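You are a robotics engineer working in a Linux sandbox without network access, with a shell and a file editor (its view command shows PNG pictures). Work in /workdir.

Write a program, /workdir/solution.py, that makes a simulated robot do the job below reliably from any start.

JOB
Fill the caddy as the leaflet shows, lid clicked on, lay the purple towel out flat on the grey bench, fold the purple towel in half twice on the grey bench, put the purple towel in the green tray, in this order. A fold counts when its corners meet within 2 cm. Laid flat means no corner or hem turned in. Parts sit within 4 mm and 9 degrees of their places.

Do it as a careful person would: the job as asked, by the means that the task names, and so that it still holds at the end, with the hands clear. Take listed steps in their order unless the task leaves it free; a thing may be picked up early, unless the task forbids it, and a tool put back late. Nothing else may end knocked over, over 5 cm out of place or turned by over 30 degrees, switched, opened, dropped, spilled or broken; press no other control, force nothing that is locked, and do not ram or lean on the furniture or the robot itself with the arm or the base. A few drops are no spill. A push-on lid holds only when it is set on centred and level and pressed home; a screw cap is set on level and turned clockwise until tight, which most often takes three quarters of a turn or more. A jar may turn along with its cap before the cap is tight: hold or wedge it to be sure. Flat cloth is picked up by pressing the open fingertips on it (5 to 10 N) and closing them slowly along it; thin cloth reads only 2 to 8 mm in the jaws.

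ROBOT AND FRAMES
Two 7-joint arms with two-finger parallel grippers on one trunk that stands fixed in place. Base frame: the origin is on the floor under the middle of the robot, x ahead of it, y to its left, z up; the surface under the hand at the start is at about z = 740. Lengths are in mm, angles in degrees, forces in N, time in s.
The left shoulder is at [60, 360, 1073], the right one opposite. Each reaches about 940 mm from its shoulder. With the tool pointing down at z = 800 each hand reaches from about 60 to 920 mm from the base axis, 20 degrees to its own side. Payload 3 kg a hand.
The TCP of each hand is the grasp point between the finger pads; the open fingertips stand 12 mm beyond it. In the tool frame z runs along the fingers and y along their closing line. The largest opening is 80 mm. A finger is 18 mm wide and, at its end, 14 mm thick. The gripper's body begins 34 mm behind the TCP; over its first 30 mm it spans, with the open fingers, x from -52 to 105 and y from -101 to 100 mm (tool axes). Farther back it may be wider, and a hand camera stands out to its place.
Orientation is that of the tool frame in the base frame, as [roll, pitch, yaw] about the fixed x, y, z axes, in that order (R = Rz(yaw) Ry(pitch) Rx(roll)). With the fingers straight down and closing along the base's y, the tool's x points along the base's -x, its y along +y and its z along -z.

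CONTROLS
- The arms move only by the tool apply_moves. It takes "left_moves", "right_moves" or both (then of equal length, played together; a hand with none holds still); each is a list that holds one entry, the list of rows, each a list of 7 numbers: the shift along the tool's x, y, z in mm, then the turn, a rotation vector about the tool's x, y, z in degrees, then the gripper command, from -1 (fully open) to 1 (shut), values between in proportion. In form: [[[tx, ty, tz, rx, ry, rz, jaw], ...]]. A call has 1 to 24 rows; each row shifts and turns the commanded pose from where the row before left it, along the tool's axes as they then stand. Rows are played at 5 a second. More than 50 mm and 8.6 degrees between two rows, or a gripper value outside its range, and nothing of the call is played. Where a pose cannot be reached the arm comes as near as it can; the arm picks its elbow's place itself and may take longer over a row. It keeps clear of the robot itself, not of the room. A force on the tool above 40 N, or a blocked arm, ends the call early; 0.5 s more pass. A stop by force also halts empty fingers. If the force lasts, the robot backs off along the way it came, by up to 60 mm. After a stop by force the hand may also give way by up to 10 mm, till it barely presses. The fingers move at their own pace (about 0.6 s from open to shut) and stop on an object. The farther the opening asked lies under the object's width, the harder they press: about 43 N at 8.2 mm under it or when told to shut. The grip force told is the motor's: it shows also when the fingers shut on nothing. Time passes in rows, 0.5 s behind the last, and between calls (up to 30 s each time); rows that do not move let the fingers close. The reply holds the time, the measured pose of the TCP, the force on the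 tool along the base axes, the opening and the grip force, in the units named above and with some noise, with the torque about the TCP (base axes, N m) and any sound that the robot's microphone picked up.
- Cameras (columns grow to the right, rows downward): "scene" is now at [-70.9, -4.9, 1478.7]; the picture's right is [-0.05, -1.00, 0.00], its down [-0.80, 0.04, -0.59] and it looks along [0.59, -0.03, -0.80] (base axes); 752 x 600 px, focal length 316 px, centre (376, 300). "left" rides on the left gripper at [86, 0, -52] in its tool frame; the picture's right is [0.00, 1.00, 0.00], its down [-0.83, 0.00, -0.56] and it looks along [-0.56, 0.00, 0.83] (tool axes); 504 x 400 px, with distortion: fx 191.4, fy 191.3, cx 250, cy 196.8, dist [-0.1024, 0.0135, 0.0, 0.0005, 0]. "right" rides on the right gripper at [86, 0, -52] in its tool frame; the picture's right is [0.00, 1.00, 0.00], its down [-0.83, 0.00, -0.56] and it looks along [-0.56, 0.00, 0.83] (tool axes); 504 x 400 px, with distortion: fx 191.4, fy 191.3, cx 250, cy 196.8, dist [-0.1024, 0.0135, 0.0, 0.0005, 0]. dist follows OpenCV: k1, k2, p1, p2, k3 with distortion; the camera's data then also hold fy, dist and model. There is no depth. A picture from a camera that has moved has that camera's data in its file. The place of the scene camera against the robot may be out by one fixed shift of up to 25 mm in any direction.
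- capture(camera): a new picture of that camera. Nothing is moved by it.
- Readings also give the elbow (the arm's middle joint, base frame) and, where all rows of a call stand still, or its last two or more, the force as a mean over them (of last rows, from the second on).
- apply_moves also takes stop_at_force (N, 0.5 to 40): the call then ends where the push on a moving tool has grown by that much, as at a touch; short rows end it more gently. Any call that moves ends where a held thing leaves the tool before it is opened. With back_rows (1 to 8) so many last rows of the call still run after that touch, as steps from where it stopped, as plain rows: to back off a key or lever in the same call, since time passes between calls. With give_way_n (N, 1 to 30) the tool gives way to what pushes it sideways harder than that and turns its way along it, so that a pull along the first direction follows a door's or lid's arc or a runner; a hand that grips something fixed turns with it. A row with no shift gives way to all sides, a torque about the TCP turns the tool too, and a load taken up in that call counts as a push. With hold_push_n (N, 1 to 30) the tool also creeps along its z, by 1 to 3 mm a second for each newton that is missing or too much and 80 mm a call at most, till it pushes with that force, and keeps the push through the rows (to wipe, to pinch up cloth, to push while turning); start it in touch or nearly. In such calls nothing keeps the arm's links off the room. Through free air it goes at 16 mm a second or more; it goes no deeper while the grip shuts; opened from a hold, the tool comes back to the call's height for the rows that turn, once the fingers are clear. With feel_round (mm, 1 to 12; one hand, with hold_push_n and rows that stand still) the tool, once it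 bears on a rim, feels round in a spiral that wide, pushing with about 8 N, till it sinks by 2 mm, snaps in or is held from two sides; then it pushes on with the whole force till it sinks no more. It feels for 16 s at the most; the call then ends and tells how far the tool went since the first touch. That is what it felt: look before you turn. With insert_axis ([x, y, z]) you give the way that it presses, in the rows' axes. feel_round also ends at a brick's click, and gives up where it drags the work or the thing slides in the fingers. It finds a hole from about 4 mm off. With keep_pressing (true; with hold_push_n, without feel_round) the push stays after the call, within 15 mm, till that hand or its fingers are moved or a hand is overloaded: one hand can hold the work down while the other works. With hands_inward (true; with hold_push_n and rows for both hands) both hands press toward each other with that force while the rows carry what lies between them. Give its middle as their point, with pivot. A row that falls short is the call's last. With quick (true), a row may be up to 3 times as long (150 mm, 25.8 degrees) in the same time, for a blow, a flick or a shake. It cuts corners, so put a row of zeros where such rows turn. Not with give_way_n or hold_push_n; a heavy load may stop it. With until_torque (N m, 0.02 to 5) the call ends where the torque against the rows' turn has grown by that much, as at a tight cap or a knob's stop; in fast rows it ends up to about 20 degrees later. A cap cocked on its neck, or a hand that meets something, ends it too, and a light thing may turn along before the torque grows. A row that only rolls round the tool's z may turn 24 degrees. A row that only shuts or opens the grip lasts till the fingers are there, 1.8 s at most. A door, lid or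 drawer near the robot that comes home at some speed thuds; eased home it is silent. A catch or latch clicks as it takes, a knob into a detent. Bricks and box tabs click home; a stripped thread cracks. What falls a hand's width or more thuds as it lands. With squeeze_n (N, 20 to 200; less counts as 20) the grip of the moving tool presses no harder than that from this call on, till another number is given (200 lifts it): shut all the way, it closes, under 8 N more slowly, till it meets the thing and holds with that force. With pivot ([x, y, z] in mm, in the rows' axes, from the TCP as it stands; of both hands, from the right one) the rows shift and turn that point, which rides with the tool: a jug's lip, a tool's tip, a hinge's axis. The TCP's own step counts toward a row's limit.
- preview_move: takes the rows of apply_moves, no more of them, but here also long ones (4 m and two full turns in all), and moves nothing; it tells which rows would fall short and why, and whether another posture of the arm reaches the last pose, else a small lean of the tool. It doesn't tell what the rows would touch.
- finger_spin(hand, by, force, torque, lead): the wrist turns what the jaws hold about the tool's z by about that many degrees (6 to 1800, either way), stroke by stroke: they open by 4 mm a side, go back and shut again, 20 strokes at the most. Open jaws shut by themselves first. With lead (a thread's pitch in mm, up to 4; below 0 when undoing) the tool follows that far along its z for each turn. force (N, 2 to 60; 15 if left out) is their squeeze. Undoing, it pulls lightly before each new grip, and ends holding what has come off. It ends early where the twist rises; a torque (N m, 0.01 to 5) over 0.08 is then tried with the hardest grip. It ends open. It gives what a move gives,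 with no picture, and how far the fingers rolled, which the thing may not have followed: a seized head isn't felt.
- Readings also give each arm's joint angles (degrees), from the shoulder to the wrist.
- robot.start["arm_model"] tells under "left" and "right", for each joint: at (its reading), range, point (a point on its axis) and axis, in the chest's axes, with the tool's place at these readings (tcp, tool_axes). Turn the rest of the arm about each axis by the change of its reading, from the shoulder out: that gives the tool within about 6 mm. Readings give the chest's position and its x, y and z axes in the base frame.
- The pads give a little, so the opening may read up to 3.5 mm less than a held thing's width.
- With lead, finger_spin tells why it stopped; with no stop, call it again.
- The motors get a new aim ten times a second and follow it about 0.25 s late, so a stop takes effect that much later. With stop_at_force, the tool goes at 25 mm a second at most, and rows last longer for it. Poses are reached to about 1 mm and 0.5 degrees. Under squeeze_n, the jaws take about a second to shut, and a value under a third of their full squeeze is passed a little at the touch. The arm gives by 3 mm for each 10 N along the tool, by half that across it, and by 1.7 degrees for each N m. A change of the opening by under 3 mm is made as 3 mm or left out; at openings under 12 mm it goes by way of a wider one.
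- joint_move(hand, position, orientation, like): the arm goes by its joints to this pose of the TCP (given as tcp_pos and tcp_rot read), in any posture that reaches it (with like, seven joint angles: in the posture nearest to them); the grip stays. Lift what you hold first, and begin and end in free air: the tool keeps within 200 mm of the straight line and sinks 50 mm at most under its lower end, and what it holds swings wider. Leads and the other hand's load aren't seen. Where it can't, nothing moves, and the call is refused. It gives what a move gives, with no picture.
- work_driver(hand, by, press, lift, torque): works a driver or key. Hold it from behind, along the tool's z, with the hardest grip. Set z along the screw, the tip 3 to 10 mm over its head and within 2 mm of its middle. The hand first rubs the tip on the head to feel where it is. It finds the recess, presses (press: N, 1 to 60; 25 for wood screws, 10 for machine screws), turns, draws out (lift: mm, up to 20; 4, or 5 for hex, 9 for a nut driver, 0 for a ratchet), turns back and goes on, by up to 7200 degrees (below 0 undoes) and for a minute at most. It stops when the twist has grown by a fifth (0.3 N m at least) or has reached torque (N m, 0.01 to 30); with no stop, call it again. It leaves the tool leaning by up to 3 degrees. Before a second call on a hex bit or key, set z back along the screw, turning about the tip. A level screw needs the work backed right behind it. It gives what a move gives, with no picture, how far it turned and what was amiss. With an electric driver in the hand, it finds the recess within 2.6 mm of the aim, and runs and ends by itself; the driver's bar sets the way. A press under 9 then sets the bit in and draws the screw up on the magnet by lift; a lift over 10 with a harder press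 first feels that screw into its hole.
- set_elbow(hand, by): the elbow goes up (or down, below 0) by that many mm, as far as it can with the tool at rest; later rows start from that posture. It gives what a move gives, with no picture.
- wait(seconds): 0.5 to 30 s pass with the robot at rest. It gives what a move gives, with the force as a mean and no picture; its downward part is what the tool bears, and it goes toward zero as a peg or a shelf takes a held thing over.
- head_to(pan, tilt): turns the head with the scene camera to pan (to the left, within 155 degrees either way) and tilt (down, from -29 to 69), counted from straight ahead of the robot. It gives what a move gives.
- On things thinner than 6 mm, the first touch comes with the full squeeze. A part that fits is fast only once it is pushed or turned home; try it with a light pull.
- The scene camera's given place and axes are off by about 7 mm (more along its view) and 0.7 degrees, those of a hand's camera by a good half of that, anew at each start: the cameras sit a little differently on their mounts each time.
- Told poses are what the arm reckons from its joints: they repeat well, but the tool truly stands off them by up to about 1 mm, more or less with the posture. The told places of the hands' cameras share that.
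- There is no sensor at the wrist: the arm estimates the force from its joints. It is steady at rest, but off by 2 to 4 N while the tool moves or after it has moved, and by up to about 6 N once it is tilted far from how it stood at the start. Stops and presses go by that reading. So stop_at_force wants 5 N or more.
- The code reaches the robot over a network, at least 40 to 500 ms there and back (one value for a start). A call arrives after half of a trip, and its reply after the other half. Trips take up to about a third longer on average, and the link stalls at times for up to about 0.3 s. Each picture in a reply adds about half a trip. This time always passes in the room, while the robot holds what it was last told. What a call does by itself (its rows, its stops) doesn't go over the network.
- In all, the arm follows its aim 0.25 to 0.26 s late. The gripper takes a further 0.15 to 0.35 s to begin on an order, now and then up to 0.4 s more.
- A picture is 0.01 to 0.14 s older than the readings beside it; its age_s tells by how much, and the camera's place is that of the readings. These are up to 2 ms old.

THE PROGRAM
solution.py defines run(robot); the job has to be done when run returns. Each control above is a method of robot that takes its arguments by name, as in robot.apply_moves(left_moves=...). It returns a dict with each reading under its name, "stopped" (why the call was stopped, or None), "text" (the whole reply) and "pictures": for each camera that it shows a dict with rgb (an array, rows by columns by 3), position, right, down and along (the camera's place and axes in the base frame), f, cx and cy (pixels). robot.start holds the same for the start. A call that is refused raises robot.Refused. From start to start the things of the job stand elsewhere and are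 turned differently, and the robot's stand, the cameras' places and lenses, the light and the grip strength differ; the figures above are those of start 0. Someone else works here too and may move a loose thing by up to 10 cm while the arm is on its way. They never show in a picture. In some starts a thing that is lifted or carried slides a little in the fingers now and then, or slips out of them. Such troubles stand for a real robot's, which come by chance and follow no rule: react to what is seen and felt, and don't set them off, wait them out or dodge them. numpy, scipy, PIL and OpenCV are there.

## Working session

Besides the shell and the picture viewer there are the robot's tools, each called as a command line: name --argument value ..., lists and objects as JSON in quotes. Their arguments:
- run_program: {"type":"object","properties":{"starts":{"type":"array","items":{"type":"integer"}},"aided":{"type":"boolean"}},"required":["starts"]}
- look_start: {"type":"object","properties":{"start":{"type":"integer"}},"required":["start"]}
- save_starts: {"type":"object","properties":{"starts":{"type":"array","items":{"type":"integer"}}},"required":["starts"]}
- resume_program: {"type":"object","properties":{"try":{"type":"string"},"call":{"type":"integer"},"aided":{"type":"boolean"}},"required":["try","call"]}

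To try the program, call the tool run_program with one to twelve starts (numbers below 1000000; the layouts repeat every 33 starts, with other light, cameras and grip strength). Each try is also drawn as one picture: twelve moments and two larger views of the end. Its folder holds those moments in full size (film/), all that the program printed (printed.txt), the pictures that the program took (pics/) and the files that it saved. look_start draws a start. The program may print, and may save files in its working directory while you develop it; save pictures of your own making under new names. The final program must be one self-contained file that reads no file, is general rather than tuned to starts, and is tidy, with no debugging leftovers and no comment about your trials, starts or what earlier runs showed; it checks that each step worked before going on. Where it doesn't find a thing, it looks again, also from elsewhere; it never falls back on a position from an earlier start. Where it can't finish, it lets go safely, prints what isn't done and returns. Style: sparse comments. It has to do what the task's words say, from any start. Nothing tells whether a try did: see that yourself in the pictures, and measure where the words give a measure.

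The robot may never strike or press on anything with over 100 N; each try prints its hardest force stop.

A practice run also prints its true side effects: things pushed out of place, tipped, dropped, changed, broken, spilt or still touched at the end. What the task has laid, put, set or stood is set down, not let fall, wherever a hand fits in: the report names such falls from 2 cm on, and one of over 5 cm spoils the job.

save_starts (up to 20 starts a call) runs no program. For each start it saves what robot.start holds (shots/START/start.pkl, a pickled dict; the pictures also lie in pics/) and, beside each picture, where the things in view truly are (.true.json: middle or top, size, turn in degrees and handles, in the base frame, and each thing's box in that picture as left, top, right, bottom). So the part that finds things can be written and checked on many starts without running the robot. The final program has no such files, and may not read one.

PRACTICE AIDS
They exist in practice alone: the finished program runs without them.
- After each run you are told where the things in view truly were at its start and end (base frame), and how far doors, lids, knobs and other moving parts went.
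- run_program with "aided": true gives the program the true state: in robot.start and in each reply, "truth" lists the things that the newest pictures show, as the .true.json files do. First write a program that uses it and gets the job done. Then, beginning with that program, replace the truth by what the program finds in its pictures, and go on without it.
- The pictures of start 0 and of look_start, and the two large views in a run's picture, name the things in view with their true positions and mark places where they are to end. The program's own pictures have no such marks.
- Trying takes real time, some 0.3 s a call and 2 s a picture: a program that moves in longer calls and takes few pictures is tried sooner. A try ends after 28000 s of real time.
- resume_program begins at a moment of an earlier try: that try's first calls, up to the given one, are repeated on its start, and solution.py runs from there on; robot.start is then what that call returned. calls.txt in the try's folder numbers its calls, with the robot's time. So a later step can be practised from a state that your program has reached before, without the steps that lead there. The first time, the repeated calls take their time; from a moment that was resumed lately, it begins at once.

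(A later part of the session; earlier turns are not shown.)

```bash
cd /workdir; cat src/10_core.py src/20_rig.py src/30_view.py
```

```text
"""Fills the manicure caddy, then spreads, folds and puts away the purple towel. Lengths in mm, angles in degrees."""
import functools
import itertools

import cv2
import numpy as np
from scipy import ndimage
from scipy.spatial import ConvexHull
from scipy.spatial.transform import Rotation

BENCH = 740.0
UP = np.array([0.0, 0.0, 1.0])
TIP = 12.0


class Trouble(Exception):
    """A step cannot be finished."""


def say(*words):
    print(*words, flush=True)


# ---------------------------------------------------------------- geometry

def vec(*parts):
    return np.concatenate(parts, axis=None).astype(float)


def norm(v):
    return float(np.linalg.norm(v))


def unit(v):
    v = np.asarray(v, float)
    return v / max(norm(v), 1e-9)


def across(v):
    return np.array([-v[1], v[0]])


def heading(v):
    return float(np.degrees(np.arctan2(v[1], v[0])))


def toward(angle):
    return np.array([np.cos(np.radians(angle)), np.sin(np.radians(angle))])


def wrap(angle, period=360.0):
    return (angle + period / 2) % period - period / 2


def turn(rotvec):
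    return cv2.Rodrigues(np.radians(np.asarray(rotvec, float)))[0]


def turn_of(R):
    sine = np.array([R[2, 1] - R[1, 2], R[0, 2] - R[2, 0], R[1, 0] - R[0, 1]]) / 2
    cosine = (np.trace(R) - 1) / 2
    if cosine < -0.9:
        return Rotation.from_matrix(R).as_rotvec(degrees=True)
    return np.degrees(np.arctan2(norm(sine), cosine)) * unit(sine)


def yawed(angle):
    return turn([0, 0, angle])


def down(yaw, pitch=0.0, roll=0.0):
    """Tool pointing down with its camera looking towards yaw; pitch lifts the camera's side."""
    return yawed(yaw) @ np.diag([-1.0, 1.0, -1.0]) @ turn([0, pitch, 0]) @ turn([roll, 0, 0])


class Pose:
    def __init__(self, p, R=None):
        self.p = np.array(p, float)
        self.R = np.eye(3) if R is None else np.array(R, float)

    def __mul__(self, other):
        return Pose(self.p + self.R @ other.p, self.R @ other.R)

    def __call__(self, points):
        return np.asarray(points, float) @ self.R.T + self.p

    def inv(self):
        return Pose(-self.R.T @ self.p, self.R.T)

    def shifted(self, by):
        return Pose(self.p + by, self.R)

    def at_height(self, z):
        return Pose(vec(self.p[:2], z), self.R)

    def nudged(self, step):
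        return Pose(self.p + step[:3], turn(step[3:]) @ self.R)

    def offset_to(self, other):
        return vec(other.p - self.p, turn_of(other.R @ self.R.T))

    def steps_to(self, other, n):
        whole = self.offset_to(other)
        return [self.nudged(whole * (i + 1) / n) for i in range(n)]

    def count_to(self, other, mm, degrees):
        whole = self.offset_to(other)
        return int(max(1, np.ceil(norm(whole[:3]) / mm), np.ceil(norm(whole[3:]) / degrees)))

    @property
    def tilt(self):
        return float(np.degrees(np.arccos(np.clip(self.R[2, 2], -1, 1))))


def ring(radius, z, count=32):
    angles = np.arange(count) * 2 * np.pi / count
    return np.c_[radius * np.cos(angles), radius * np.sin(angles), np.full(count, z)]


def lathe(*profile):
    return np.vstack([ring(radius, z) for z, radius in profile])


def cuboid(half_x, half_y, *levels):
    return np.array([[x, y, z] for z in levels for x, y in ((half_x, half_y), (-half_x, half_y), (-half_x, -half_y), (half_x, -half_y))], float)


def lattice(*spans, step=7.0):
    axes = [np.linspace(low, high, int(np.ceil(abs(high - low) / step)) + 1) for low, high in spans]
    return np.stack(np.meshgrid(*axes), -1).reshape(-1, len(spans))


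def hull_order(points):
    return cv2.convexHull(np.ascontiguousarray(points[:, :2], np.float32), returnPoints=False)[:, 0]


# ---------------------------------------------------------------- arms

class Chain:
    """Kinematics of one arm, for choosing postures and foreseeing where its elbow goes."""

    def __init__(self, model, chest):
        self.zero = np.array(model["at"], float)
        self.limits = np.array(model["range"], float)
        self.points = np.array(model["point"], float) + chest
        self.axes = np.array([unit(a) for a in model["axis"]])
        self.tool = Pose(np.array(model["tcp"]) + chest, Rotation.from_matrix(np.array(model["tool_axes"]).T).as_matrix())
        self.shoulder = self.points[0]
        self.side = np.sign(self.shoulder[1])

    def forward(self, q):
        R, t = np.eye(3), np.zeros(3)
        points, axes = np.empty((7, 3)), np.empty((7, 3))
        for i in range(7):
            points[i], axes[i] = R @ self.points[i] + t, R @ self.axes[i]
            step = turn(axes[i] * (q[i] - self.zero[i]))
            R, t = step @ R, step @ (t - points[i]) + points[i]
        return Pose(t, R) * self.tool, points, axes

    def converge(self, q, goal, inward=None, rounds=2):
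        """Smallest joint change to a pose; with inward, the elbow also stands that far in from the arm's plane."""
        q = np.array(q, float)
        side = vec(-self.side * across(unit(goal.p[:2] - self.shoulder[:2])), 0)
        for _ in range(rounds):
            tool, points, axes = self.forward(q)
            error = tool.offset_to(goal)
            jacobian = np.vstack([np.radians(np.cross(axes, tool.p - points).T), axes.T])
            if inward is not None:
                row = np.radians(np.cross(axes, points[3] - points) @ side) * (np.arange(7) < 3)
                jacobian = np.vstack([jacobian, row])
                error = vec(error, inward - (points[3] - self.shoulder) @ side)
            if norm(error) < 0.05:
                break
            step = jacobian.T @ np.linalg.solve(jacobian @ jacobian.T + 1e-3 * np.eye(len(error)), error)
            q += step * min(1.0, 25 / np.abs(step).max())
        return q, norm(error)

    def posture(self, goal, inward):
        reach = goal.p[:2] - self.shoulder[:2]
        bearing = heading(reach)
        facing = heading(np.cross(goal.R[:, 1], UP))
        lean = np.clip((norm(reach) - 450) / 5, -30, 50)
        swing = np.degrees(np.arcsin(min(inward / 330, 1)))
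        sense = np.sign(self.axes[0, 2])
        roll = (-self.side * -1 * (facing - bearing) + 209) % 360 - 209
        first = np.degrees(np.arctan2(swing, lean)) if swing else 0.0
        seeds = [[sense * bearing, lean, 0, 130, 0, 45, roll]]
        if swing:
            fold = wrap(first, 180)
            seeds.insert(0, [sense * bearing + fold, np.hypot(lean, swing) * (1 if abs(first) <= 90 else -1), -fold, 130, 0, 45, roll])
        found = []
        for seed in seeds:
            q, error = self.converge(seed, goal, inward, 14)
            q[6] = (q[6] + 225) % 360 - 225
            if error < 0.5 and self.slack(q) > 0:
                found.append(q)
        return max(found, key=self.slack) if found else None

    def slack(self, q):
        return float(np.minimum(q - self.limits[:, 0], self.limits[:, 1] - q).min())

    def follow(self, q, poses):
        """The postures passed through on straight moves to these poses; None where that fails."""
        here, passed = self.forward(q)[0], [np.array(q, float)]
        for pose in poses:
            for step in here.steps_to(pose, here.count_to(pose, 40, 15)):
                q, error = self.converge(q, step, rounds=3)
                if error > 3:
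                    return None
                passed.append(q)
            here = pose
        return passed

    def outermost(self, q):
        """The least y that the arm's links take up."""
        _, points, axes = self.forward(q)
        elbow = points[3, 1] - 75 * abs(axes[3, 1]) - 60
        wrist = points[4, 1] - 70 * abs(axes[5, 1]) - 55
        return min(elbow, wrist, points[6, 1] - 60)


class Hand:
    def __init__(self, rig, name):
        self.rig, self.name = rig, name
        self.chain = rig.chains[name]
        self.aim = self.pose
        self.opening = 80.0 if self.gap > 78 else self.gap if self.grip < 5 else 0.0
        self.mount = np.zeros(6)
        self.load = np.empty((0, 3))

    def reading(self, key):
        return np.array(self.rig.state[f"{self.name}_{key}"], float)

    @property
    def pose(self):
        return Pose(self.reading("tcp_pos"), Rotation.from_euler("xyz", self.reading("tcp_rot"), degrees=True).as_matrix())

    @property
    def yaw(self):
        return heading(np.cross(self.aim.R[:, 1], UP))

    @property
    def gap(self):
        return float(self.reading("finger_gap"))

    @property
    def grip(self):
        return float(self.reading("grasp_force"))

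    @property
    def force(self):
        return self.reading("wrist_force")

    @property
    def joints(self):
        return self.reading("joint angles")

    def move(self, *stations, **options):
        return self.rig.move({self: stations}, **options)

    def jaws(self, *openings, **options):
        return self.rig.move({self: [(self.aim, opening) for opening in openings]}, **options)

    def settle(self, goal, within=0.6):
        """Works off what friction in the joints leaves of a move."""
        for _ in range(4):
            error = self.pose.offset_to(goal)
            if norm(error[:2]) < within and abs(error[2]) < 2 * within and norm(error[3:]) < within:
                break
            self.move(self.aim.nudged(0.6 * error))

    def look(self):
        return View(self.rig.call("capture", camera=self.name)["pictures"][self.name], self, self.pose, self.gap)

    def swing(self, goal, like):
        rotation = Rotation.from_matrix(goal.R).as_euler("xyz", degrees=True)
        try:
            reply = self.rig.call("joint_move", hand=self.name, position=goal.p.tolist(), orientation=rotation.tolist(), like=like.tolist())
        except self.rig.robot.Refused:
            return None
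        self.aim = self.pose if reply["stopped"] else goal
        return reply


class Rig:
    def __init__(self, robot):
        self.robot, self.state = robot, robot.start
        chest = np.array(self.state["chest position"], float)
        self.chains = {name: Chain(self.state["arm_model"][name], chest) for name in ("left", "right")}
        self.left, self.right = Hand(self, "left"), Hand(self, "right")

    def call(self, control, **arguments):
        reply = getattr(self.robot, control)(**arguments)
        if "left_tcp_pos" in reply:
            self.state = reply
        return reply

    def move(self, ways, mm=45.0, degrees=8.0, **options):
        """Leads hands through stations in step; a station is a pose, or a pose and an opening."""
        plans = {hand: [(hand.aim, hand.opening)] for hand in ways}
        for stations in zip(*ways.values()):
            goals = [s if isinstance(s, tuple) else (s, plans[hand][-1][1]) for hand, s in zip(ways, stations)]
            count = max(plans[hand][-1][0].count_to(goal[0], mm, degrees) for hand, goal in zip(ways, goals))
            for plan, (pose, opening) in zip(plans.values(), goals):
                plan += zip(plan[-1][0].steps_to(pose, count), np.linspace(plan[-1][1], opening, count + 1)[1:])
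        heard = ""
        for first in range(0, len(plan) - 1, 24):
            rows = {}
            for hand, plan in plans.items():
                part = plan[first:first + 25]
                steps = [(before.inv() * after, opening) for (before, _), (after, opening) in zip(part, part[1:])]
                rows[f"{hand.name}_moves"] = [[vec(s.p, turn_of(s.R), np.clip(1 - opening / 40, -1, 1)).round(4).tolist() for s, opening in steps]]
                hand.aim, hand.opening = part[-1]
            reply = self.call("apply_moves", **rows, **options)
            heard += reply["text"]
            for hand in ways:
                if reply["stopped"]:
                    hand.aim = hand.pose
                elif "hold_push_n" in options:
                    hand.aim = Pose(hand.pose([0, 0, 0.3 * options["hold_push_n"]]), hand.aim.R)
            if reply["stopped"]:
                break
        return dict(reply, text=heard)


# ---------------------------------------------------------------- pictures

# Hue and saturation, or a range of saturations.
COLOURS = {"wood": (36, 0.47), "cream": (22, 0.14), "white": (45, 0.05), "leaf": (122, 0.19), "mint": (142, 0.28), "amber": (38, 0.66),
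           "pink": (338, 0.18), "maroon": (5, 0.28), "red": (347, 0.60), "blue": (216, 0.28, 0.65)}
PALE = ("cream", "white")


class Piece:
    """A convex piece of a thing, or a flat mark on it."""

    def __init__(self, points, colour=None):
        self.points, self.colour = points, colour
        self.solid = np.ptp(points[:, 2]) > 0.5
        if self.solid:
            self.faces = np.unique(ConvexHull(points).equations.round(3), axis=0)

    def hides(self, pose, eye, points):
        back = pose.inv()
        eye = back(eye)
        rays = back(points) - eye
        lengths = np.linalg.norm(rays, axis=1)
        slope = rays / lengths[:, None] @ self.faces[:, :3].T
        cuts = -(self.faces[:, :3] @ eye + self.faces[:, 3]) / np.where(slope == 0, 1e-9, slope)
        enter, leave = np.where(slope < 0, cuts, 0).max(1), np.where(slope >= 0, cuts, np.inf).min(1)
        return (enter < leave) & (enter < lengths - 4)


FINGER = [Piece(cuboid(9, 7, -9, 11) + [0, 7, 0]), Piece(np.vstack([cuboid(9, 7, -6) + [0, 10, 0], cuboid(11, 10, -26, -36) + [0, 17, 0]]))]
PALM = Piece(cuboid(21, 130, -35, -70))


class View:
    """One picture of a hand camera. The hand's mount correction is applied to its told place."""

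    def __init__(self, picture, hand, tool, gap):
        self.hand, self.tool = hand, tool
        self.told = Pose(picture["position"], Rotation.from_matrix(np.array([picture[k] for k in ("right", "down", "along")]).T).as_matrix())
        self.matrix = np.array([[picture["f"], 0, picture["cx"]], [0, picture.get("fy", picture["f"]), picture["cy"]], [0, 0, 1]], float)
        self.dist = np.array(picture.get("dist", np.zeros(5)), float)
        self.gripper = [(PALM, tool)] + [(piece, tool * Pose([0, side * gap / 2, 0], yawed(90 - 90 * side))) for side in (1, -1) for piece in FINGER]
        rgb = cv2.GaussianBlur(picture["rgb"].astype(np.float32), (0, 0), 0.6)
        self.rgb = rgb * self.white_balance(rgb)
        self.hue, self.sat, self.val = cv2.split(cv2.cvtColor(cv2.GaussianBlur(self.rgb, (0, 0), 0.7) / 255, cv2.COLOR_RGB2HSV))
        self.maps = {}

    @staticmethod
    def white_balance(rgb):
        """Takes the commonest near-neutral tint for grey."""
        samples = rgb[:260:4, ::4].reshape(-1, 3) + 1
        tints = np.log(samples) - np.log(samples).mean(1, keepdims=True)
        grey = np.zeros(3)
        for spread in (0.25, 0.12, 0.07):
            weights = np.exp(-((tints - grey) ** 2).sum(1) / spread ** 2) * (samples.mean(1) > 25) + 1e-9
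            grey = weights @ tints / weights.sum()
        return np.exp(-grey).astype(np.float32)

    def likeness(self, colour):
        if colour not in self.maps:
            hue, *depths = COLOURS[colour]
            angle, sat = np.radians(self.hue - hue), np.clip(self.sat, depths[0], depths[-1])
            depth, tint = self.sat * np.cos(angle) - sat, self.sat * np.sin(angle)
            self.maps[colour] = 1 / (1 + ((depth / (0.05 + 0.27 * sat)) ** 2 + (tint / (0.045 + 0.12 * sat)) ** 2) ** 2)
        return self.maps[colour]

    def camera(self, mount=None):
        mount = self.hand.mount if mount is None else mount
        return self.told * Pose(mount[:3], turn(mount[3:]))

    def rays(self, points, mount=None):
        local = self.camera(mount).inv()(points)
        return np.clip(local[..., :2] / np.maximum(local[..., 2:], 1), -2.5, 2.5)

    def pixels(self, points, mount=None):
        x, y = np.moveaxis(self.rays(points, mount), -1, 0)
        k1, k2, p1, p2, k3 = self.dist
        r = x * x + y * y
        gain = 1 + r * (k1 + r * (k2 + r * k3))
        x, y = x * gain + 2 * p1 * x * y + p2 * (r + 2 * x * x), y * gain + p1 * (r + 2 * y * y) + 2 * p2 * x * y
        return np.stack([x, y], -1) * self.matrix.diagonal()[:2] + self.matrix[:2, 2]

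    def on_level(self, pixels, z):
        flat = cv2.undistortPointsIter(np.asarray(pixels, float).reshape(-1, 1, 2), self.matrix, self.dist, None, None, (3, 30, 1e-4))[:, 0]
        camera = self.camera()
        rays = np.c_[flat, np.ones(len(flat))] @ camera.R.T
        return (camera.p + rays * ((z - camera.p[2]) / np.minimum(rays[:, 2:], -0.05)))[:, :2]

    @staticmethod
    def sample(image, pixels):
        return cv2.remap(np.asarray(image, np.float32), np.asarray(pixels, np.float32), None, cv2.INTER_LINEAR, borderMode=cv2.BORDER_REPLICATE)

    def shows(self, points, screens=()):
        """Which points are in the picture, and not behind the gripper or the screens."""
        pixels, eye = self.pixels(points), self.camera().p
        seen = np.all((pixels > 3) & (pixels < np.array(self.val.shape[::-1]) - 4), axis=-1)
        for piece, pose in [*self.gripper, *screens]:
            seen &= ~piece.hides(pose, eye, points)
        return seen

    def coloured(self, hue, spread, sat=0.25, val=0.08):
        return (np.abs(wrap(self.hue - hue)) < spread) & (self.sat > sat) & (self.val > val)

    def contour(self, piece, pose, screens):
        """Visible points on a piece's outline, with the outward directions in the picture."""
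        corners = pose(piece.points)
        corners = corners[hull_order(self.rays(corners))]
        corners = np.vstack([corners, corners[:1]])
        run = vec(0, np.cumsum(np.linalg.norm(np.diff(self.pixels(corners), axis=0), axis=1) + 1e-6))
        count = int(np.clip(run[-1] / 3, 12, 110))
        stations = (np.arange(count) + 0.5) * run[-1] / count
        points, ahead = (np.stack([np.interp(at, run, axis) for axis in corners.T], 1) for at in (stations, stations + 0.2))
        tangent = self.pixels(ahead) - self.pixels(points)
        normals = tangent[:, ::-1] * [1, -1] / (np.linalg.norm(tangent, axis=1, keepdims=True) + 1e-9)
        margin = 1.2 * normals @ self.camera().R[:, :2].T
        screens = [screen for screen in screens if screen[0] is not piece]
        seen = self.shows(np.vstack([points + margin, points - margin]), screens).reshape(2, -1).all(0)
        return points[seen], normals[seen], count

    def edges(self, piece, points, normals, reach):
        """Along each normal: how far off the likeliest edge of the piece lies, in pixels, and how well it fits."""
        span = np.ceil(np.clip(reach * self.matrix[0, 0] / norm(points.mean(0) - self.camera().p), 1.5, 14))
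        steps = np.arange(-span - 2, span + 2.1, 0.5)
        lines = self.pixels(points)[:, None] + normals[:, None] * steps[:, None]
        sideways = normals[:, None, ::-1] * [1, -1]
        profile = np.log(sum(self.sample(self.rgb, lines + k * sideways) for k in (-1, 0, 1)) / 3 + 12)
        change = profile[:, :-8] - profile[:, 8:]
        merit = np.minimum(np.linalg.norm(change, axis=2) / 0.22, 1)
        if piece.colour:
            inside = self.sample(self.likeness(piece.colour), lines)
            merit *= inside[:, :-8] * (change.sum(2) > 0 if piece.colour in PALE else 1 - 0.6 * inside[:, 8:])
        profile = np.exp(profile)
        slope = np.linalg.norm(profile[:, 2:] - profile[:, :-2], axis=2)
        before, here, after = slope[:, 2:-4], slope[:, 3:-3], slope[:, 4:-2]
        peaks = (here >= before) & (here >= after)
        ranks = peaks * merit * np.sqrt(here) * np.exp(-(steps[4:-4] / span) ** 2)
        best = np.arange(len(points)), ranks.argmax(1)
        shift = 0.25 * (before - after)[best] / np.minimum((before + after - 2 * here)[best], -1e-6)
        return steps[4:-4][best[1]] + np.clip(shift, -0.5, 0.5), merit[best] * peaks[best]


def blobs(mask, least):
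    labels, count = ndimage.label(mask)
    sizes = np.bincount(labels.ravel(), minlength=count + 1)
    return [labels == i for i in np.argsort(-sizes) if i and sizes[i] >= least]


def outline(mask):
    contours = cv2.findContours(mask.astype(np.uint8), cv2.RETR_EXTERNAL, cv2.CHAIN_APPROX_NONE)[0]
    return max(contours, key=len)[:, 0].astype(float)


def area(polygon):
    return float(cv2.contourArea(np.asarray(polygon, np.float32)))


def fit(pieces, pose, views, spread, screens=(), anchor=None, reaches=(6, 3, 1.5, 1), calibrate=False):
    """Draws a thing's outlines onto the edges in the views. Returns its pose and the share of the outline that was found.

    spread is how far it may move along and about the anchor's axes; calibrate corrects the camera's mount too."""
    anchor = anchor or Pose(pose.p)
    hand, local = views[0].hand, anchor.inv() * pose
    spread = vec(spread, [4, 4, 4, 0.4, 0.4, 0.4] if calibrate else [])
    x, score = vec(np.zeros(6), hand.mount if calibrate else []), 0.0

    def placed(x):
        return anchor * Pose(x[:3], turn(x[3:6])) * local

    for reach in reaches:
        pose, seen, merits, whole = placed(x), [], [], 0
        hiding = [*screens, *((piece, pose) for piece in pieces if piece.solid)]
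        for view in views:
            found = []
            for piece in pieces:
                points, normals, count = view.contour(piece, pose, hiding)
                whole += count
                if len(points):
                    offsets, merit = view.edges(piece, points, normals, reach)
                    found.append(np.c_[pose.inv()(points), normals, view.pixels(points) + normals * offsets[:, None]])
                    merits.append(merit)
            if found:
                seen.append((view, np.vstack(found)))
        if not seen:
            return pose, 0.0

        def misses(x):
            return np.hstack([((view.pixels(placed(x)(found[:, :3]), x[6:] if calibrate else None) - found[:, 5:]) * found[:, 3:5]).sum(1)
                              for view, found in seen])

        merit, miss = np.hstack(merits), misses(x)
        slopes = np.stack([(misses(x + 0.01 * e) - miss) / 0.01 for e in np.eye(len(x))], 1)
        step = np.zeros(len(x))
        for tolerance in (reach + 0.5, 0.5 * reach + 0.4, 0.3 * reach + 0.4, 0.2 * reach + 0.4):
            weighted = slopes.T * (merit / (1 + ((miss + slopes @ step) / tolerance) ** 2))
            step = -np.linalg.solve(weighted @ slopes + np.diag(spread ** -2), weighted @ miss + x / spread ** 2)
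        x = x + step
        score = float((merit * (np.abs(miss + slopes @ step) < 1.5)).sum() / max(len(merit), 0.3 * whole))
        if calibrate:
            hand.mount = x[6:]
    return placed(x), score
```

```bash
cd /workdir; cat src/40_room.py src/45_search.py
```

```text
# ---------------------------------------------------------------- keeping clear

GRIPPER_BODY = np.vstack([lattice((-24, 24), (-102, 102), (-34, -34)), lattice((-31, 31), (-102, 102), (-62, -62)),
                          lattice((-54, -26), (-20, 20), (-44, -44)), lattice((70, 110), (-20, 20), (-43, -43)),
                          lattice((30, 112), (-20, 20), (-68, -68)), lattice((-54, -54), (-20, 20), (-90, -50)), ring(52, -100), ring(60, -150), ring(55, -240)])
TAME = 40.0


@functools.lru_cache(64)
def gripper_points(opening):
    finger = np.vstack([lattice((-w, w), (0, thick), (z, z), step=5) for z, w, thick in ((TIP, 9, 14), (-8, 11, 17), (-28, 13, 26))])
    finger[:, 1] += opening / 2
    return np.vstack([finger, finger * [1, -1, 1], GRIPPER_BODY])


class Prism:
    """The space under some points."""

    def __init__(self, points):
        self.hull = points[hull_order(points), :2]
        self.top = float(points[:, 2].max())
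        self.centre = self.hull.mean(0)
        self.radius = float(np.linalg.norm(self.hull - self.centre, axis=1).max())
        sides = [unit(across(a - b)) for a, b in zip(self.hull, np.roll(self.hull, -1, 0))]
        self.normals = np.array(sides + [toward(angle) for angle in range(0, 360, 45)])
        self.offsets = (self.hull @ self.normals.T).max(0)

    def aside(self, points):
        return (self.normals @ points[:, :2].T - self.offsets[:, None]).max(0)

    def near(self, points, within):
        return points[(np.abs(points[:, 0] - self.centre[0]) < self.radius + within) & (np.abs(points[:, 1] - self.centre[1]) < self.radius + within)]

    def distance(self, points, most=30.0):
        points = self.near(points[points[:, 2] < self.top + most], most)
        return float(np.maximum(self.aside(points), points[:, 2] - self.top).min(initial=most))


class Room:
    """What is known to stand about, and ways for the hands that keep clear of it."""

    def __init__(self, rig):
        self.rig = rig
        right = rig.right
        self.wall = min(-540.0, right.pose(gripper_points(80))[:, 1].min() - 15, right.chain.outermost(right.joints) - 15)
        self.floors, self.seen = {}, {}
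        self.things = {"robot": [Prism(ring(70, 1150) + vec(chain.shoulder[:2], 0)) for chain in rig.chains.values()]}

    def note(self, thing, pose):
        thing.pose = pose
        solids = [piece for piece in thing.pieces if piece.solid]
        self.seen[thing.name] = [(piece, pose) for piece in solids]
        self.things[thing.name] = [Prism(pose(piece.points)) for piece in solids]

    def forget(self, name):
        self.things.pop(name, None)
        self.seen.pop(name, None)

    def screens(self, *but):
        return [screen for name, screens in self.seen.items() if name not in but for screen in screens]

    def level(self, places):
        """The height of what a thing at these places would lie on."""
        return np.max([np.full(len(places), BENCH)] + [(floor.aside(places) < 0) * floor.top for floor in self.floors.values()], axis=0)

    def obstacles(self, but=()):
        return [prism for name, prisms in self.things.items() if name not in but for prism in prisms]

    def clearance(self, points, but=()):
        if points[:, 2].min() < BENCH + 1 or any(floor.distance(points, 2) < 1 for floor in self.floors.values()):
            return -1.0
        return min([points[:, 1].min() - self.wall - 4] + [prism.distance(points) for prism in self.obstacles(but)])

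    def headroom(self, poses, body, margin, but=()):
        """The lowest height at which the tool can pass over these poses; infinite if it would meet the wall."""
        way = poses[:1] + [step for a, b in zip(poses, poses[1:]) for step in a.steps_to(b, a.count_to(b, 12, 6))]
        points = np.vstack([pose.at_height(0)(body) for pose in way])
        if points[:, 1].min() < min(self.wall + 5, poses[0](body)[:, 1].min() - 1 if poses[1:] else np.inf):
            return np.inf
        height = BENCH + margin - points[:, 2].min()
        for prism in self.obstacles(but) + list(self.floors.values()):
            near = prism.near(points, 10)
            height = max(height, prism.top + margin - near[prism.aside(near) < 10, 2].min(initial=np.inf))
        return height

    def twist(self, hand, postures):
        """How contorted the arm gets in these postures; infinite if it cannot take them or would touch the wall."""
        chain = hand.chain
        if postures is None or any(chain.slack(q) < 1.5 or (chain.side < 0 and chain.outermost(q) < self.wall + 8) for q in postures):
            return np.inf
        return max(max(abs(q[2]), abs(q[4]) - 55) for q in postures)

    def posture_for(self, hand, poses):
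        """The least contorted posture from which these poses can be passed, and its twist."""
        best = None, np.inf
        for inward in (0, 60, 120, 220):
            q = hand.chain.posture(poses[0], inward)
            if q is not None and best[1] > abs(q[2]):
                best = min(best, (q, self.twist(hand, hand.chain.follow(q, poses[1:]))), key=lambda one: one[1])
            if best[1] < TAME:
                break
        return best

    def travel(self, hand, goal, then=(), margin=25.0, but=(), mm=45.0):
        """Goes up, over and down to a pose, in a posture from which the poses in then can be reached."""
        chain, start = hand.chain, hand.aim
        body = np.vstack([gripper_points(hand.opening), hand.load])
        for bends in ([], [Pose(start.p, goal.R)], [Pose(goal.p, start.R)]):
            height = self.headroom([start, *bends, goal], body, margin, but)
            if height < np.inf:
                way = [pose.at_height(max(height, pose.p[2])) for pose in (start, *bends, goal)] + [goal]
                if self.twist(hand, chain.follow(hand.joints, way + list(then))) < TAME:
                    return hand.move(*way, mm=mm)
        for limit, lift in itertools.product((TAME, 180), (0, 45, 100, 160)):
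            height = max(self.headroom([pose], body, margin, but) for pose in (start, goal)) + lift
            if height == np.inf:
                break
            risen, over = (pose.at_height(max(height, pose.p[2])) for pose in (start, goal))
            rise, (q, twist) = chain.follow(hand.joints, [risen]), self.posture_for(hand, [over, goal, *then])
            if rise is None or twist > limit:
                continue
            sweep = np.linspace(rise[-1], q, 30)
            if all(self.clearance(chain.forward(p)[0](body), but) > 0.7 * margin for p in sweep) and self.twist(hand, sweep) < np.inf:
                replies = [hand.move(risen, mm=mm), hand.swing(over, q)]
                if replies[1]:
                    replies.append(hand.move(goal, mm=mm))
                    return next((reply for reply in replies if reply["stopped"]), replies[-1])
                start = hand.aim
        raise Trouble(f"the {hand.name} hand cannot reach {goal.p.round()}")

    def park(self, hand):
        self.travel(hand, Pose([430, hand.chain.side * 340, 1040], down(0)))

    def look_from(self, hand, poses):
        """Takes a picture from the first of these poses that can be reached, or from higher up."""
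        body = np.vstack([gripper_points(hand.opening), hand.load])
        for pose in poses:
            height = self.headroom([pose], body, 15)
            if height < np.inf:
                try:
                    self.travel(hand, pose.at_height(max(height, pose.p[2])), margin=15)
                except Trouble:
                    continue
                return hand.look()
        raise Trouble(f"the {hand.name} hand cannot get to a place to look from")


def eye_at(point, R):
    """The tool's pose that brings its camera to this point."""
    return Pose(point - R @ [86, 0, -52], R)


# ---------------------------------------------------------------- finding things

class Thing:
    """Its frame stands in the middle of its foot."""

    def __init__(self, name, pieces):
        self.name, self.pieces, self.pose = name, pieces, None
        self.points = np.vstack([piece.points for piece in pieces])
        self.height = float(self.points[:, 2].max())
        self.middle = vec(0, 0, self.height / 2)

    def stencils(self, rest, cell):
        """For each coloured piece: its colour, its height, and a stencil that answers to it as seen from above."""
        half = int(np.abs(rest(self.points)[:, :2]).max() / cell) + 6
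        covered = np.zeros((2 * half + 1, 2 * half + 1), np.uint8)
        for piece in sorted(self.pieces, key=lambda piece: (-rest(piece.points)[:, 2].max(), piece.solid)):
            points = rest(piece.points)
            whole = cv2.fillConvexPoly(covered * 0, ((points[hull_order(points), :2] / cell + half) * 16).astype(np.int32), 1, cv2.LINE_8, 4)
            inside, around = whole & ~covered, cv2.dilate(whole, np.ones((9, 9))) - cv2.dilate(whole, np.ones((3, 3)))
            covered |= whole
            if piece.colour and inside.sum() > 0.3 * whole.sum():
                yield piece.colour, round(points[:, 2].mean() / 3) * 3, (inside / inside.sum() - 0.8 * around / around.sum()).astype(np.float32)

    def search(self, views, room, turns, spread, cell=2.5):
        """The likeliest pose of the thing lying or standing in one of these ways, and how well it fits."""
        grid = np.stack(np.meshgrid(np.arange(250, 740, cell), np.arange(-650, 200, cell)), -1)
        floor = room.level(grid.reshape(-1, 2)).reshape(grid.shape[:2])
        maps, rests = {}, [Pose(-vec((R @ self.middle)[:2], (self.points @ R.T)[:, 2].min()), R) for R in turns]

        def evidence(colour, height):
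            total, count = 0, 0
            for view in views:
                pixels = view.pixels(np.dstack([grid, floor + height]))
                within = np.all((pixels > 0) & (pixels < [view.val.shape[1], 0.82 * view.val.shape[0]]), axis=-1)
                light = np.clip(view.val / np.percentile(view.val, 80) - 0.5, 0, 1) if colour in PALE else 1
                total, count = total + within * view.sample(view.likeness(colour) * light, pixels), count + within
            return (total / np.maximum(count, 1)).astype(np.float32)

        best, which = np.full(floor.shape, -1.0), np.zeros(floor.shape, int)
        for i, rest in enumerate(rests):
            answer = 0
            for colour, height, stencil in self.stencils(rest, cell):
                if (colour, height) not in maps:
                    maps[colour, height] = evidence(colour, height)
                answer = answer + cv2.filter2D(maps[colour, height], -1, stencil)
            best, which = np.maximum(best, answer), np.where(answer > best, i, which)
        for _, pose in room.screens(self.name, "caddy", "jar" if self.name == "lid" else ""):
            best[np.linalg.norm(grid - pose.p[:2], axis=-1) < 12] = -1
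        found = []
        for _ in range(3):
            at = np.unravel_index(best.argmax(), best.shape)
            pose = rests[which[at]].shifted(vec(grid[at], floor[at]))
            found.append(fit(self.pieces, pose, views, spread, room.screens(self.name), Pose(pose(self.middle))))
            best[np.linalg.norm(grid - grid[at], axis=-1) < 18] = -1
        return max(found, key=lambda one: one[1])
```

```bash
cd /workdir; cat src/50_parts.py; sed -n 1,215p src/60_filling.py
```

```text
# ---------------------------------------------------------------- the caddy and its parts

CADDY_HEIGHT = 28.0
ANY_WAY = tuple(range(0, 360, 15))
STANDING, LOOSE, IN_SOCKET = (6, 6, 0.3, 0.2, 0.2, 6), (6, 6, 5, 6, 6, 6), (1.5, 1.5, 0.3, 3, 3, 2)


class Part(Thing):
    """Once a part is in place its frame lies like the caddy's, but for one of its turns.

    grip is the height that the fingertips go down to; a grasp is a yaw, a shift along the part and a width."""

    def __init__(self, name, pieces, pocket, depth, grip, grasps, turns=ANY_WAY, period=None, socket=None):
        super().__init__(name, pieces)
        self.depth, self.grip, self.grasps, self.turns, self.period, self.socket = depth, grip, grasps, turns, period, socket
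        self.seat = vec(pocket, CADDY_HEIGHT - depth)
        self.pin = socket is not None

    def upright(self):
        return [yawed(angle) for angle in range(0, self.period or 1, 10)]

    def toppled(self):
        droop = 5.5 if self.name == "brush" else 0
        step = 4 if self.height > 100 else 12
        return [yawed(angle) @ turn([0, 90 - droop, 0]) for angle in range(0, 360, step)]


def all_round(width):
    return [(yaw, 0, width) for yaw in ANY_WAY]


def make_caddy():
    def pocket(x, y, *half):
        return Piece((cuboid(*half, CADDY_HEIGHT) if half[1:] else ring(half[0], CADDY_HEIGHT)) + [x, y, 0])

    return Thing("caddy", [Piece(cuboid(50, 105, 0, CADDY_HEIGHT), "wood"), pocket(-20, 72, 22), pocket(-20, 12, 13.5, 13.5), pocket(-20, -60, 13, 36),
                           pocket(28, 78, 3, 10.5), pocket(28, 30, 4), pocket(28, -16, 5.5), pocket(28, -72, 13)])


def make_parts():
    """In the leaflet's order."""
    jar = [Piece(lathe((1, 19.5), (3, 20), (27, 20)), "white"), Piece(lathe((27, 18.6), (34.5, 18.6)), "white"), Piece(ring(16.2, 35), "cream")]
    lid = [Piece(lathe((0, 21), (11, 21), (12.3, 20.3)), "leaf"), Piece(ring(16, 12.5), "white")]
    bottle = [Piece(cuboid(12.5, 12.5, 1, 35.5), "amber"), Piece(lathe((40, 8), (66, 7.5)), "white")]
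    stick = [Piece(lathe((0, 1.2), (8, 2.5), (105, 2.5), (110, 1)), "wood")]
    file = [Piece(np.vstack([cuboid(2, 9, 0, 106), cuboid(1.5, 5.5, 110.5)]), "red")]
    brush = [Piece(lathe((1, 10.8), (42, 11)), "maroon"), Piece(lathe((42, 11), (63, 17), (73, 15.4)), "pink")]
    pen = [Piece(lathe((0, 2.8), (35, 4), (85, 3.9)), "blue"), Piece(lathe((85, 3.3), (100, 1.3))), Piece(lathe((100, 0.7), (111, 0.7)))]
    block_grasps = [(yaw, shift, 24) for yaw in (90, 270) for shift in (0, -18, 18)] + [(0, 0, 70), (180, 0, 70)]
    return [
        Part("jar", jar, (-20, 72), 12, 15, all_round(40)),
        Part("lid", lid, (-20, 72), -17, 2, all_round(42)),
        Part("block", [Piece(cuboid(11.8, 34.8, 0.3, 24), "mint")], (-20, -60), 12, 15.5, block_grasps, (0, 180), 180),
        Part("bottle", bottle, (-20, 12), 12, 46, all_round(15), (0,), 90),
        Part("stick", stick, (28, 30), 24, 72, all_round(5), socket=0),
        Part("file", file, (28, 78), 24, 72, [(0, 0, 18), (180, 0, 18)], (0, 180), 180, socket=38),
        Part("brush", brush, (28, -72), 12, 54, all_round(33)),
        Part("pen", pen, (28, -16), 24, 70, all_round(8), socket=-39),
    ]


class Grasp:
    def __init__(self, part, yaw, shift, width, pitch, higher):
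        sag = TIP * abs(np.cos(np.radians(pitch))) + 9 * abs(np.sin(np.radians(pitch)))
        self.tool = Pose([0, shift, part.grip + higher + sag], down(yaw, pitch))
        self.width, self.opening = width, min(80.0, width + 11)
        self.cost = 0.15 * abs(pitch) + 0.1 * abs(shift) + 0.2 * higher + 18 * (width > 60)
        self.shut = width - (9 if width > 60 else 6) if part.name == "block" else 0.0

    def holds(self, hand):
        if self.shut:
            return hand.grip > 2.5
        return max(2.0, self.width - 5) < hand.gap < self.width + 2


FOUND = 0.4
PROBES = [(0, 0), (1.4, 0), (-1.4, 0), (0, 1.4), (0, -1.4), (2.8, 0), (-2.8, 0), (1.8, 1.8), (-1.8, 1.8), (1.8, -1.8), (-1.8, -1.8)]


class Filling:
    """Puts the parts into the caddy with the right hand."""

    def __init__(self, rig, room):
        self.hand, self.room = rig.right, room
        self.caddy, self.holder = make_caddy(), Thing("holder", [Piece(cuboid(15, 54, 0, 22), "white")])
        self.parts = {part.name: part for part in make_parts()}
        self.inside, self.views, self.closest = {}, [], None
        self.label_known = self.clicked = False

    def look(self, point, turns=()):
        """A picture from this point, by one of the given turns of the tool or else by one that is easy to reach."""
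        bearing = heading(point[:2] - self.hand.chain.shoulder[:2])
        turns = [*turns, *(down(bearing + yaw, pitch) for yaw in (0, 45, -45, 90) for pitch in (20, 35, 5))]
        self.views.append(self.room.look_from(self.hand, [eye_at(point, R) for R in turns]))
        return self.views[-1]

    # -------- the work place

    def survey(self):
        room = self.room
        room.things["unseen"] = [Prism(cuboid(300, 800, 870) + [550, 0, 0])]
        room.floors["board"] = Prism(cuboid(300, 300, BENCH + 8) + [500, -350, 0])
        self.find_caddy([vec(380, y, 1060) for y in (-310, -200, -400, -50)])
        board = self.caddy.pose * Pose([-105, 0, 0])
        room.wall = board.p[1] - 290
        room.floors["board"] = Prism(board(cuboid(165, 120, 0)))
        behind = Pose(vec(self.caddy.pose.p[:2], 0))
        room.things["behind"] = [Prism(behind(cuboid(150, 600, 810) + [235, 300, 0]))]
        room.things["behind"] += [Prism(behind(cuboid(100, 400, top) + [x + 100, 380, 0])) for x, top in ((110, 880), (135, 950), (160, 1010))]
        self.look(board([-100, 20, 270]), [down(0, 15)])
        self.place_parts(board, self.views[-2:])
        room.forget("unseen")
        self.calibrate()
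        self.place_parts(self.caddy.pose * Pose([-105, 0, 0]), self.views[-6:-4])

    def find_caddy(self, stations):
        for station in stations:
            view = self.look(station, [down(0, 10)])
            self.room.floors.pop("caddy", None)
            pose, score = self.caddy.search([view], self.room, [yawed(angle) for angle in range(-90, 90, 6)], (9, 9, 0.3, 0.2, 0.2, 6))
            if score > 0.5:
                return self.set_caddy(pose)
        raise Trouble("the caddy is not to be seen")

    def set_caddy(self, pose):
        self.caddy.pose = pose
        self.room.floors["caddy"] = Prism(pose(self.caddy.points))
        self.room.seen["caddy"] = [(self.caddy.pieces[0], pose)]
        for name, local in self.inside.items():
            self.room.note(self.parts[name], pose * local)

    def flat_caddy(self):
        return Pose(vec(self.caddy.pose.p[:2], self.room.floors["board"].top), yawed(heading(self.caddy.pose.R[:, 0])))

    def track_caddy(self, view, screens=()):
        screens = [*self.room.screens("caddy"), *screens]
        pose, score = fit(self.caddy.pieces, self.flat_caddy(), [view], (3, 3, 0.5, 0.2, 0.2, 2), screens, reaches=(5, 2.5, 1.2, 1))
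        if score > 0.6:
            self.set_caddy(pose)
        return score > 0.6

    def calibrate(self):
        """Works out how the camera sits on the hand from four views of the caddy."""
        for _ in range(2):
            stations = [Pose([x, y, 142], down(yaw, pitch)) for x, y, yaw, pitch in ((0, -20, -70, 0), (32, 0, 0, 0), (0, 20, 80, 0), (0, 0, 0, 20))]
            views = [self.room.look_from(self.hand, [self.flat_caddy() * pose, self.flat_caddy() * stations[3]]) for pose in stations]
            self.views += views
            for pieces, reaches in ((self.caddy.pieces[:1], (9, 6, 4)), (self.caddy.pieces, (2.5, 1.5, 1))):
                self.caddy.pose, score = fit(pieces, self.flat_caddy(), views, (9, 9, 0.2, 0.1, 0.1, 3), self.room.screens("caddy"), None, reaches, True)
            if score > 0.8:
                return self.set_caddy(self.caddy.pose)
            self.hand.mount = np.zeros(6)
            self.find_caddy([self.caddy.pose([-150, y, 300]) for y in (0, 100)])
        raise Trouble("the caddy cannot be measured")

    def place_parts(self, board, views):
        """A first idea of where the holder and all the parts stand."""
        room, pins = self.room, [part for part in self.parts.values() if part.pin]
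        room.note(self.holder, board * Pose([-136, -60, 0]))
        for _ in range(2):
            for part in pins:
                room.note(part, self.holder.pose * Pose([0, part.socket, 2]))
            room.note(self.holder, fit(self.holder.pieces, self.holder.pose, views, (2, 2, 0.1, 0.1, 0.1, 0.5), room.screens("holder"), reaches=(3, 1.5))[0])
        for name in ("block", "brush", "bottle", "lid", "jar"):
            part = self.parts[name]
            pose, score = part.search(views, room, part.upright(), STANDING)
            if score > 0.3:
                room.note(part, pose)

    # -------- finding a part

    def measure(self, part, views):
        """The pose that suits these views, near where the part is thought to be, and how well it does."""
        screens, pose = self.room.screens(part.name), part.pose
        if part.pin and pose.tilt < 30:
            return fit(part.pieces, pose, views, IN_SOCKET, screens, Pose(pose([0, 0, 22])), (9, 5, 2.5, 1.2, 1))
        anchor = Pose(pose(part.middle))
        seeds = [pose * Pose([0, 0, 0], yawed(angle)) for angle in ((0, -20, 20) if part.period == 90 and pose.tilt < 30 else (0,))]
        firm = max((fit(part.pieces, seed, views, STANDING, screens, anchor) for seed in seeds), key=lambda one: one[1])
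        loose = fit(part.pieces, firm[0], views, LOOSE, screens, anchor)
        return loose if loose[1] > firm[1] + 0.08 else firm

    def close_look(self, part):
        pose = part.pose
        if part.pin and pose.tilt < 30:
            side = np.sign(self.caddy.pose.p[0] - 105 - pose.p[0])
            view = self.look(vec(pose.p[:2] + [65 * side, 35], pose.p[2] + 195), [down(0, 36 if side > 0 else 10)])
        else:
            view = self.look(vec(pose(part.middle)[:2], pose(part.points)[:, 2].max() + 105), [down(self.hand.yaw, 12)])
        if self.room.floors["caddy"].aside(pose.p[None])[0] < 0:
            self.track_caddy(view)
        pose, score = self.measure(part, [view])
        if score > FOUND:
            self.closest = view
            self.room.note(part, pose)
        return score > FOUND

    def find(self, part):
        """Looks closely at a part, and all round for it if it is not where it was."""
        if part.pose is not None and self.close_look(part):
            return
        self.inside.pop(part.name, None)
        self.room.forget(part.name)
        self.label_known &= part.name != "bottle"
        self.room.things["unseen"] = [Prism(cuboid(300, 800, BENCH + 36 + part.height) + [550, 0, 0])]
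        stations = [self.flat_caddy()([x, y, 280]) for x, y in ((-170, -40), (-110, 80), (-10, 0), (-200, 120), (-110, 270), (-130, -110))]
        views = [self.look(stations[0], [down(0, 20)])]
        try:
            for station in stations[1:]:
                views.append(self.look(station, [down(0, 20)]))
                if not self.track_caddy(views[-1]) and station is stations[2]:
                    self.find_caddy(stations[:2])
                ways = [(part.upright(), STANDING, 0.1)] + [(part.toppled(), LOOSE, 0)] * (part.name not in ("block", "lid"))
                found = [(*part.search(views[-2:], self.room, turns, spread), favour) for turns, spread, favour in ways]
                pose, score, _ = max(found, key=lambda one: one[1] + one[2])
                if score > 0.3:
                    self.room.note(part, pose)
                    if self.close_look(part):
                        return
                    self.room.forget(part.name)
        finally:
            self.room.forget("unseen")
        part.pose = None
        raise Trouble(f"the {part.name} is not to be seen")

    def find_label(self, bottle):
        """Turns the bottle's frame so that the face with the label is the one at -x."""
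        patch = np.c_[np.full(25, -12.5), lattice((-6, 6), (11, 23), step=3)]
        faces = [bottle.pose * Pose([0, 0, 0], yawed(angle)) for angle in range(0, 360, 90)]
        screens, paleness = self.room.screens(), [[] for _ in faces]
        views = [view for view in self.views[-40:] if norm(view.camera().p - bottle.pose.p) < 260]
        for corner in (45, 225, 135, 315, None):
            for view in views:
                pose, score = fit(bottle.pieces, bottle.pose, [view], (1, 1, 0.1, 0.1, 0.1, 1), self.room.screens("bottle"), reaches=(2,))
                for face, values in zip(faces, paleness):
                    points = (pose * bottle.pose.inv() * face)(patch)
                    if score > 0.35 and area(view.pixels(points)[hull_order(view.pixels(points))]) > 40 and view.shows(points, screens).all():
                        values.append(np.mean(view.sample(view.sat, view.pixels(points)[None])) < 0.42)
            votes = [np.mean(values) if values else 0.5 for values in paleness]
            if max(votes) > 0.7 or sorted(votes)[2] < 0.3 < max(votes):
                self.room.note(bottle, faces[int(np.argmax(votes))])
                self.label_known = True
                return
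            if corner is not None:
                away = heading(bottle.pose.R[:, 0]) + corner
                views = [self.look(bottle.pose([0, 0, 150]) + vec(100 * toward(away), 0), [down(away + 180, 0)])]
        raise Trouble("the bottle's label is not to be seen")

    def targets(self, part):
        """The poses in which a part is rightly in the caddy, in the caddy's frame."""
        seat = part.seat if part.name != "lid" else self.inside["jar"].p + [0, 0, 29]
        return [Pose(seat, yawed(angle)) for angle in part.turns]

    def in_place(self, part):
        local = self.caddy.pose.inv() * part.pose
        miss = local(part.middle) - self.targets(part)[0](part.middle)
        askew = abs(wrap(heading(local.R[:, 0]), 360 / len(part.turns))) if part.period else 0
        proven = {"lid": self.clicked, "bottle": self.label_known}.get(part.name, True)
        return proven and norm(miss[:2]) < 3.5 and abs(miss[2]) < 2.8 and max(local.tilt, askew) < 7

    # -------- moving a part

    def strain(self, pose, grasp, but):
        clear = self.room.clearance(pose(gripper_points(grasp.opening)), but)
        facing = wrap(heading(np.cross(pose.R[:, 1], UP)) - 45) + 45
        return np.inf if clear < 1.5 else 15 - min(clear, 15) + 30 * (clear < 3) + 0.02 * abs(facing)

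    def awkwardness(self, hand, pose):
        twist = self.room.posture_for(hand, [pose.shifted(60 * UP), pose])[1]
        return 0 if twist < TAME else 6 + twist / 20

    def grasps(self, part):
        lying = part.pose.tilt > 45
        pitches = (45, 60, 75, 90, -45) if lying else (0, 12, 22, 32, 42, 52, -15, -30)
        for pitch, (yaw, shift, width), higher in itertools.product(pitches, part.grasps, (0, 10, 20) if part.pin and not lying else (0,)):
            grasp = Grasp(part, yaw, shift, width, pitch, higher)
            if lying:
                pick = part.pose * grasp.tool
                if abs(pick.R[2, 1]) > 0.12 or pick.R[2, 2] > -0.6:
                    continue
                fingers = pick(gripper_points(grasp.opening))
                grasp.tool = part.pose.inv() * pick.shifted(UP * max(0, (self.room.level(fingers) + 1.2 - fingers[:, 2]).max()))
            yield grasp

    def plan(self, hand, part, goals):
        """The easiest grasp with which the part can be picked up and brought to one of the goals: its cost, itself, and that goal."""
        but, best, tries = [part.name, "jar" if part.name == "lid" else ""], (np.inf, None, None), 0
        picks = [(grasp.cost + self.strain(part.pose * grasp.tool, grasp, [part.name]), grasp) for grasp in self.grasps(part)]
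```

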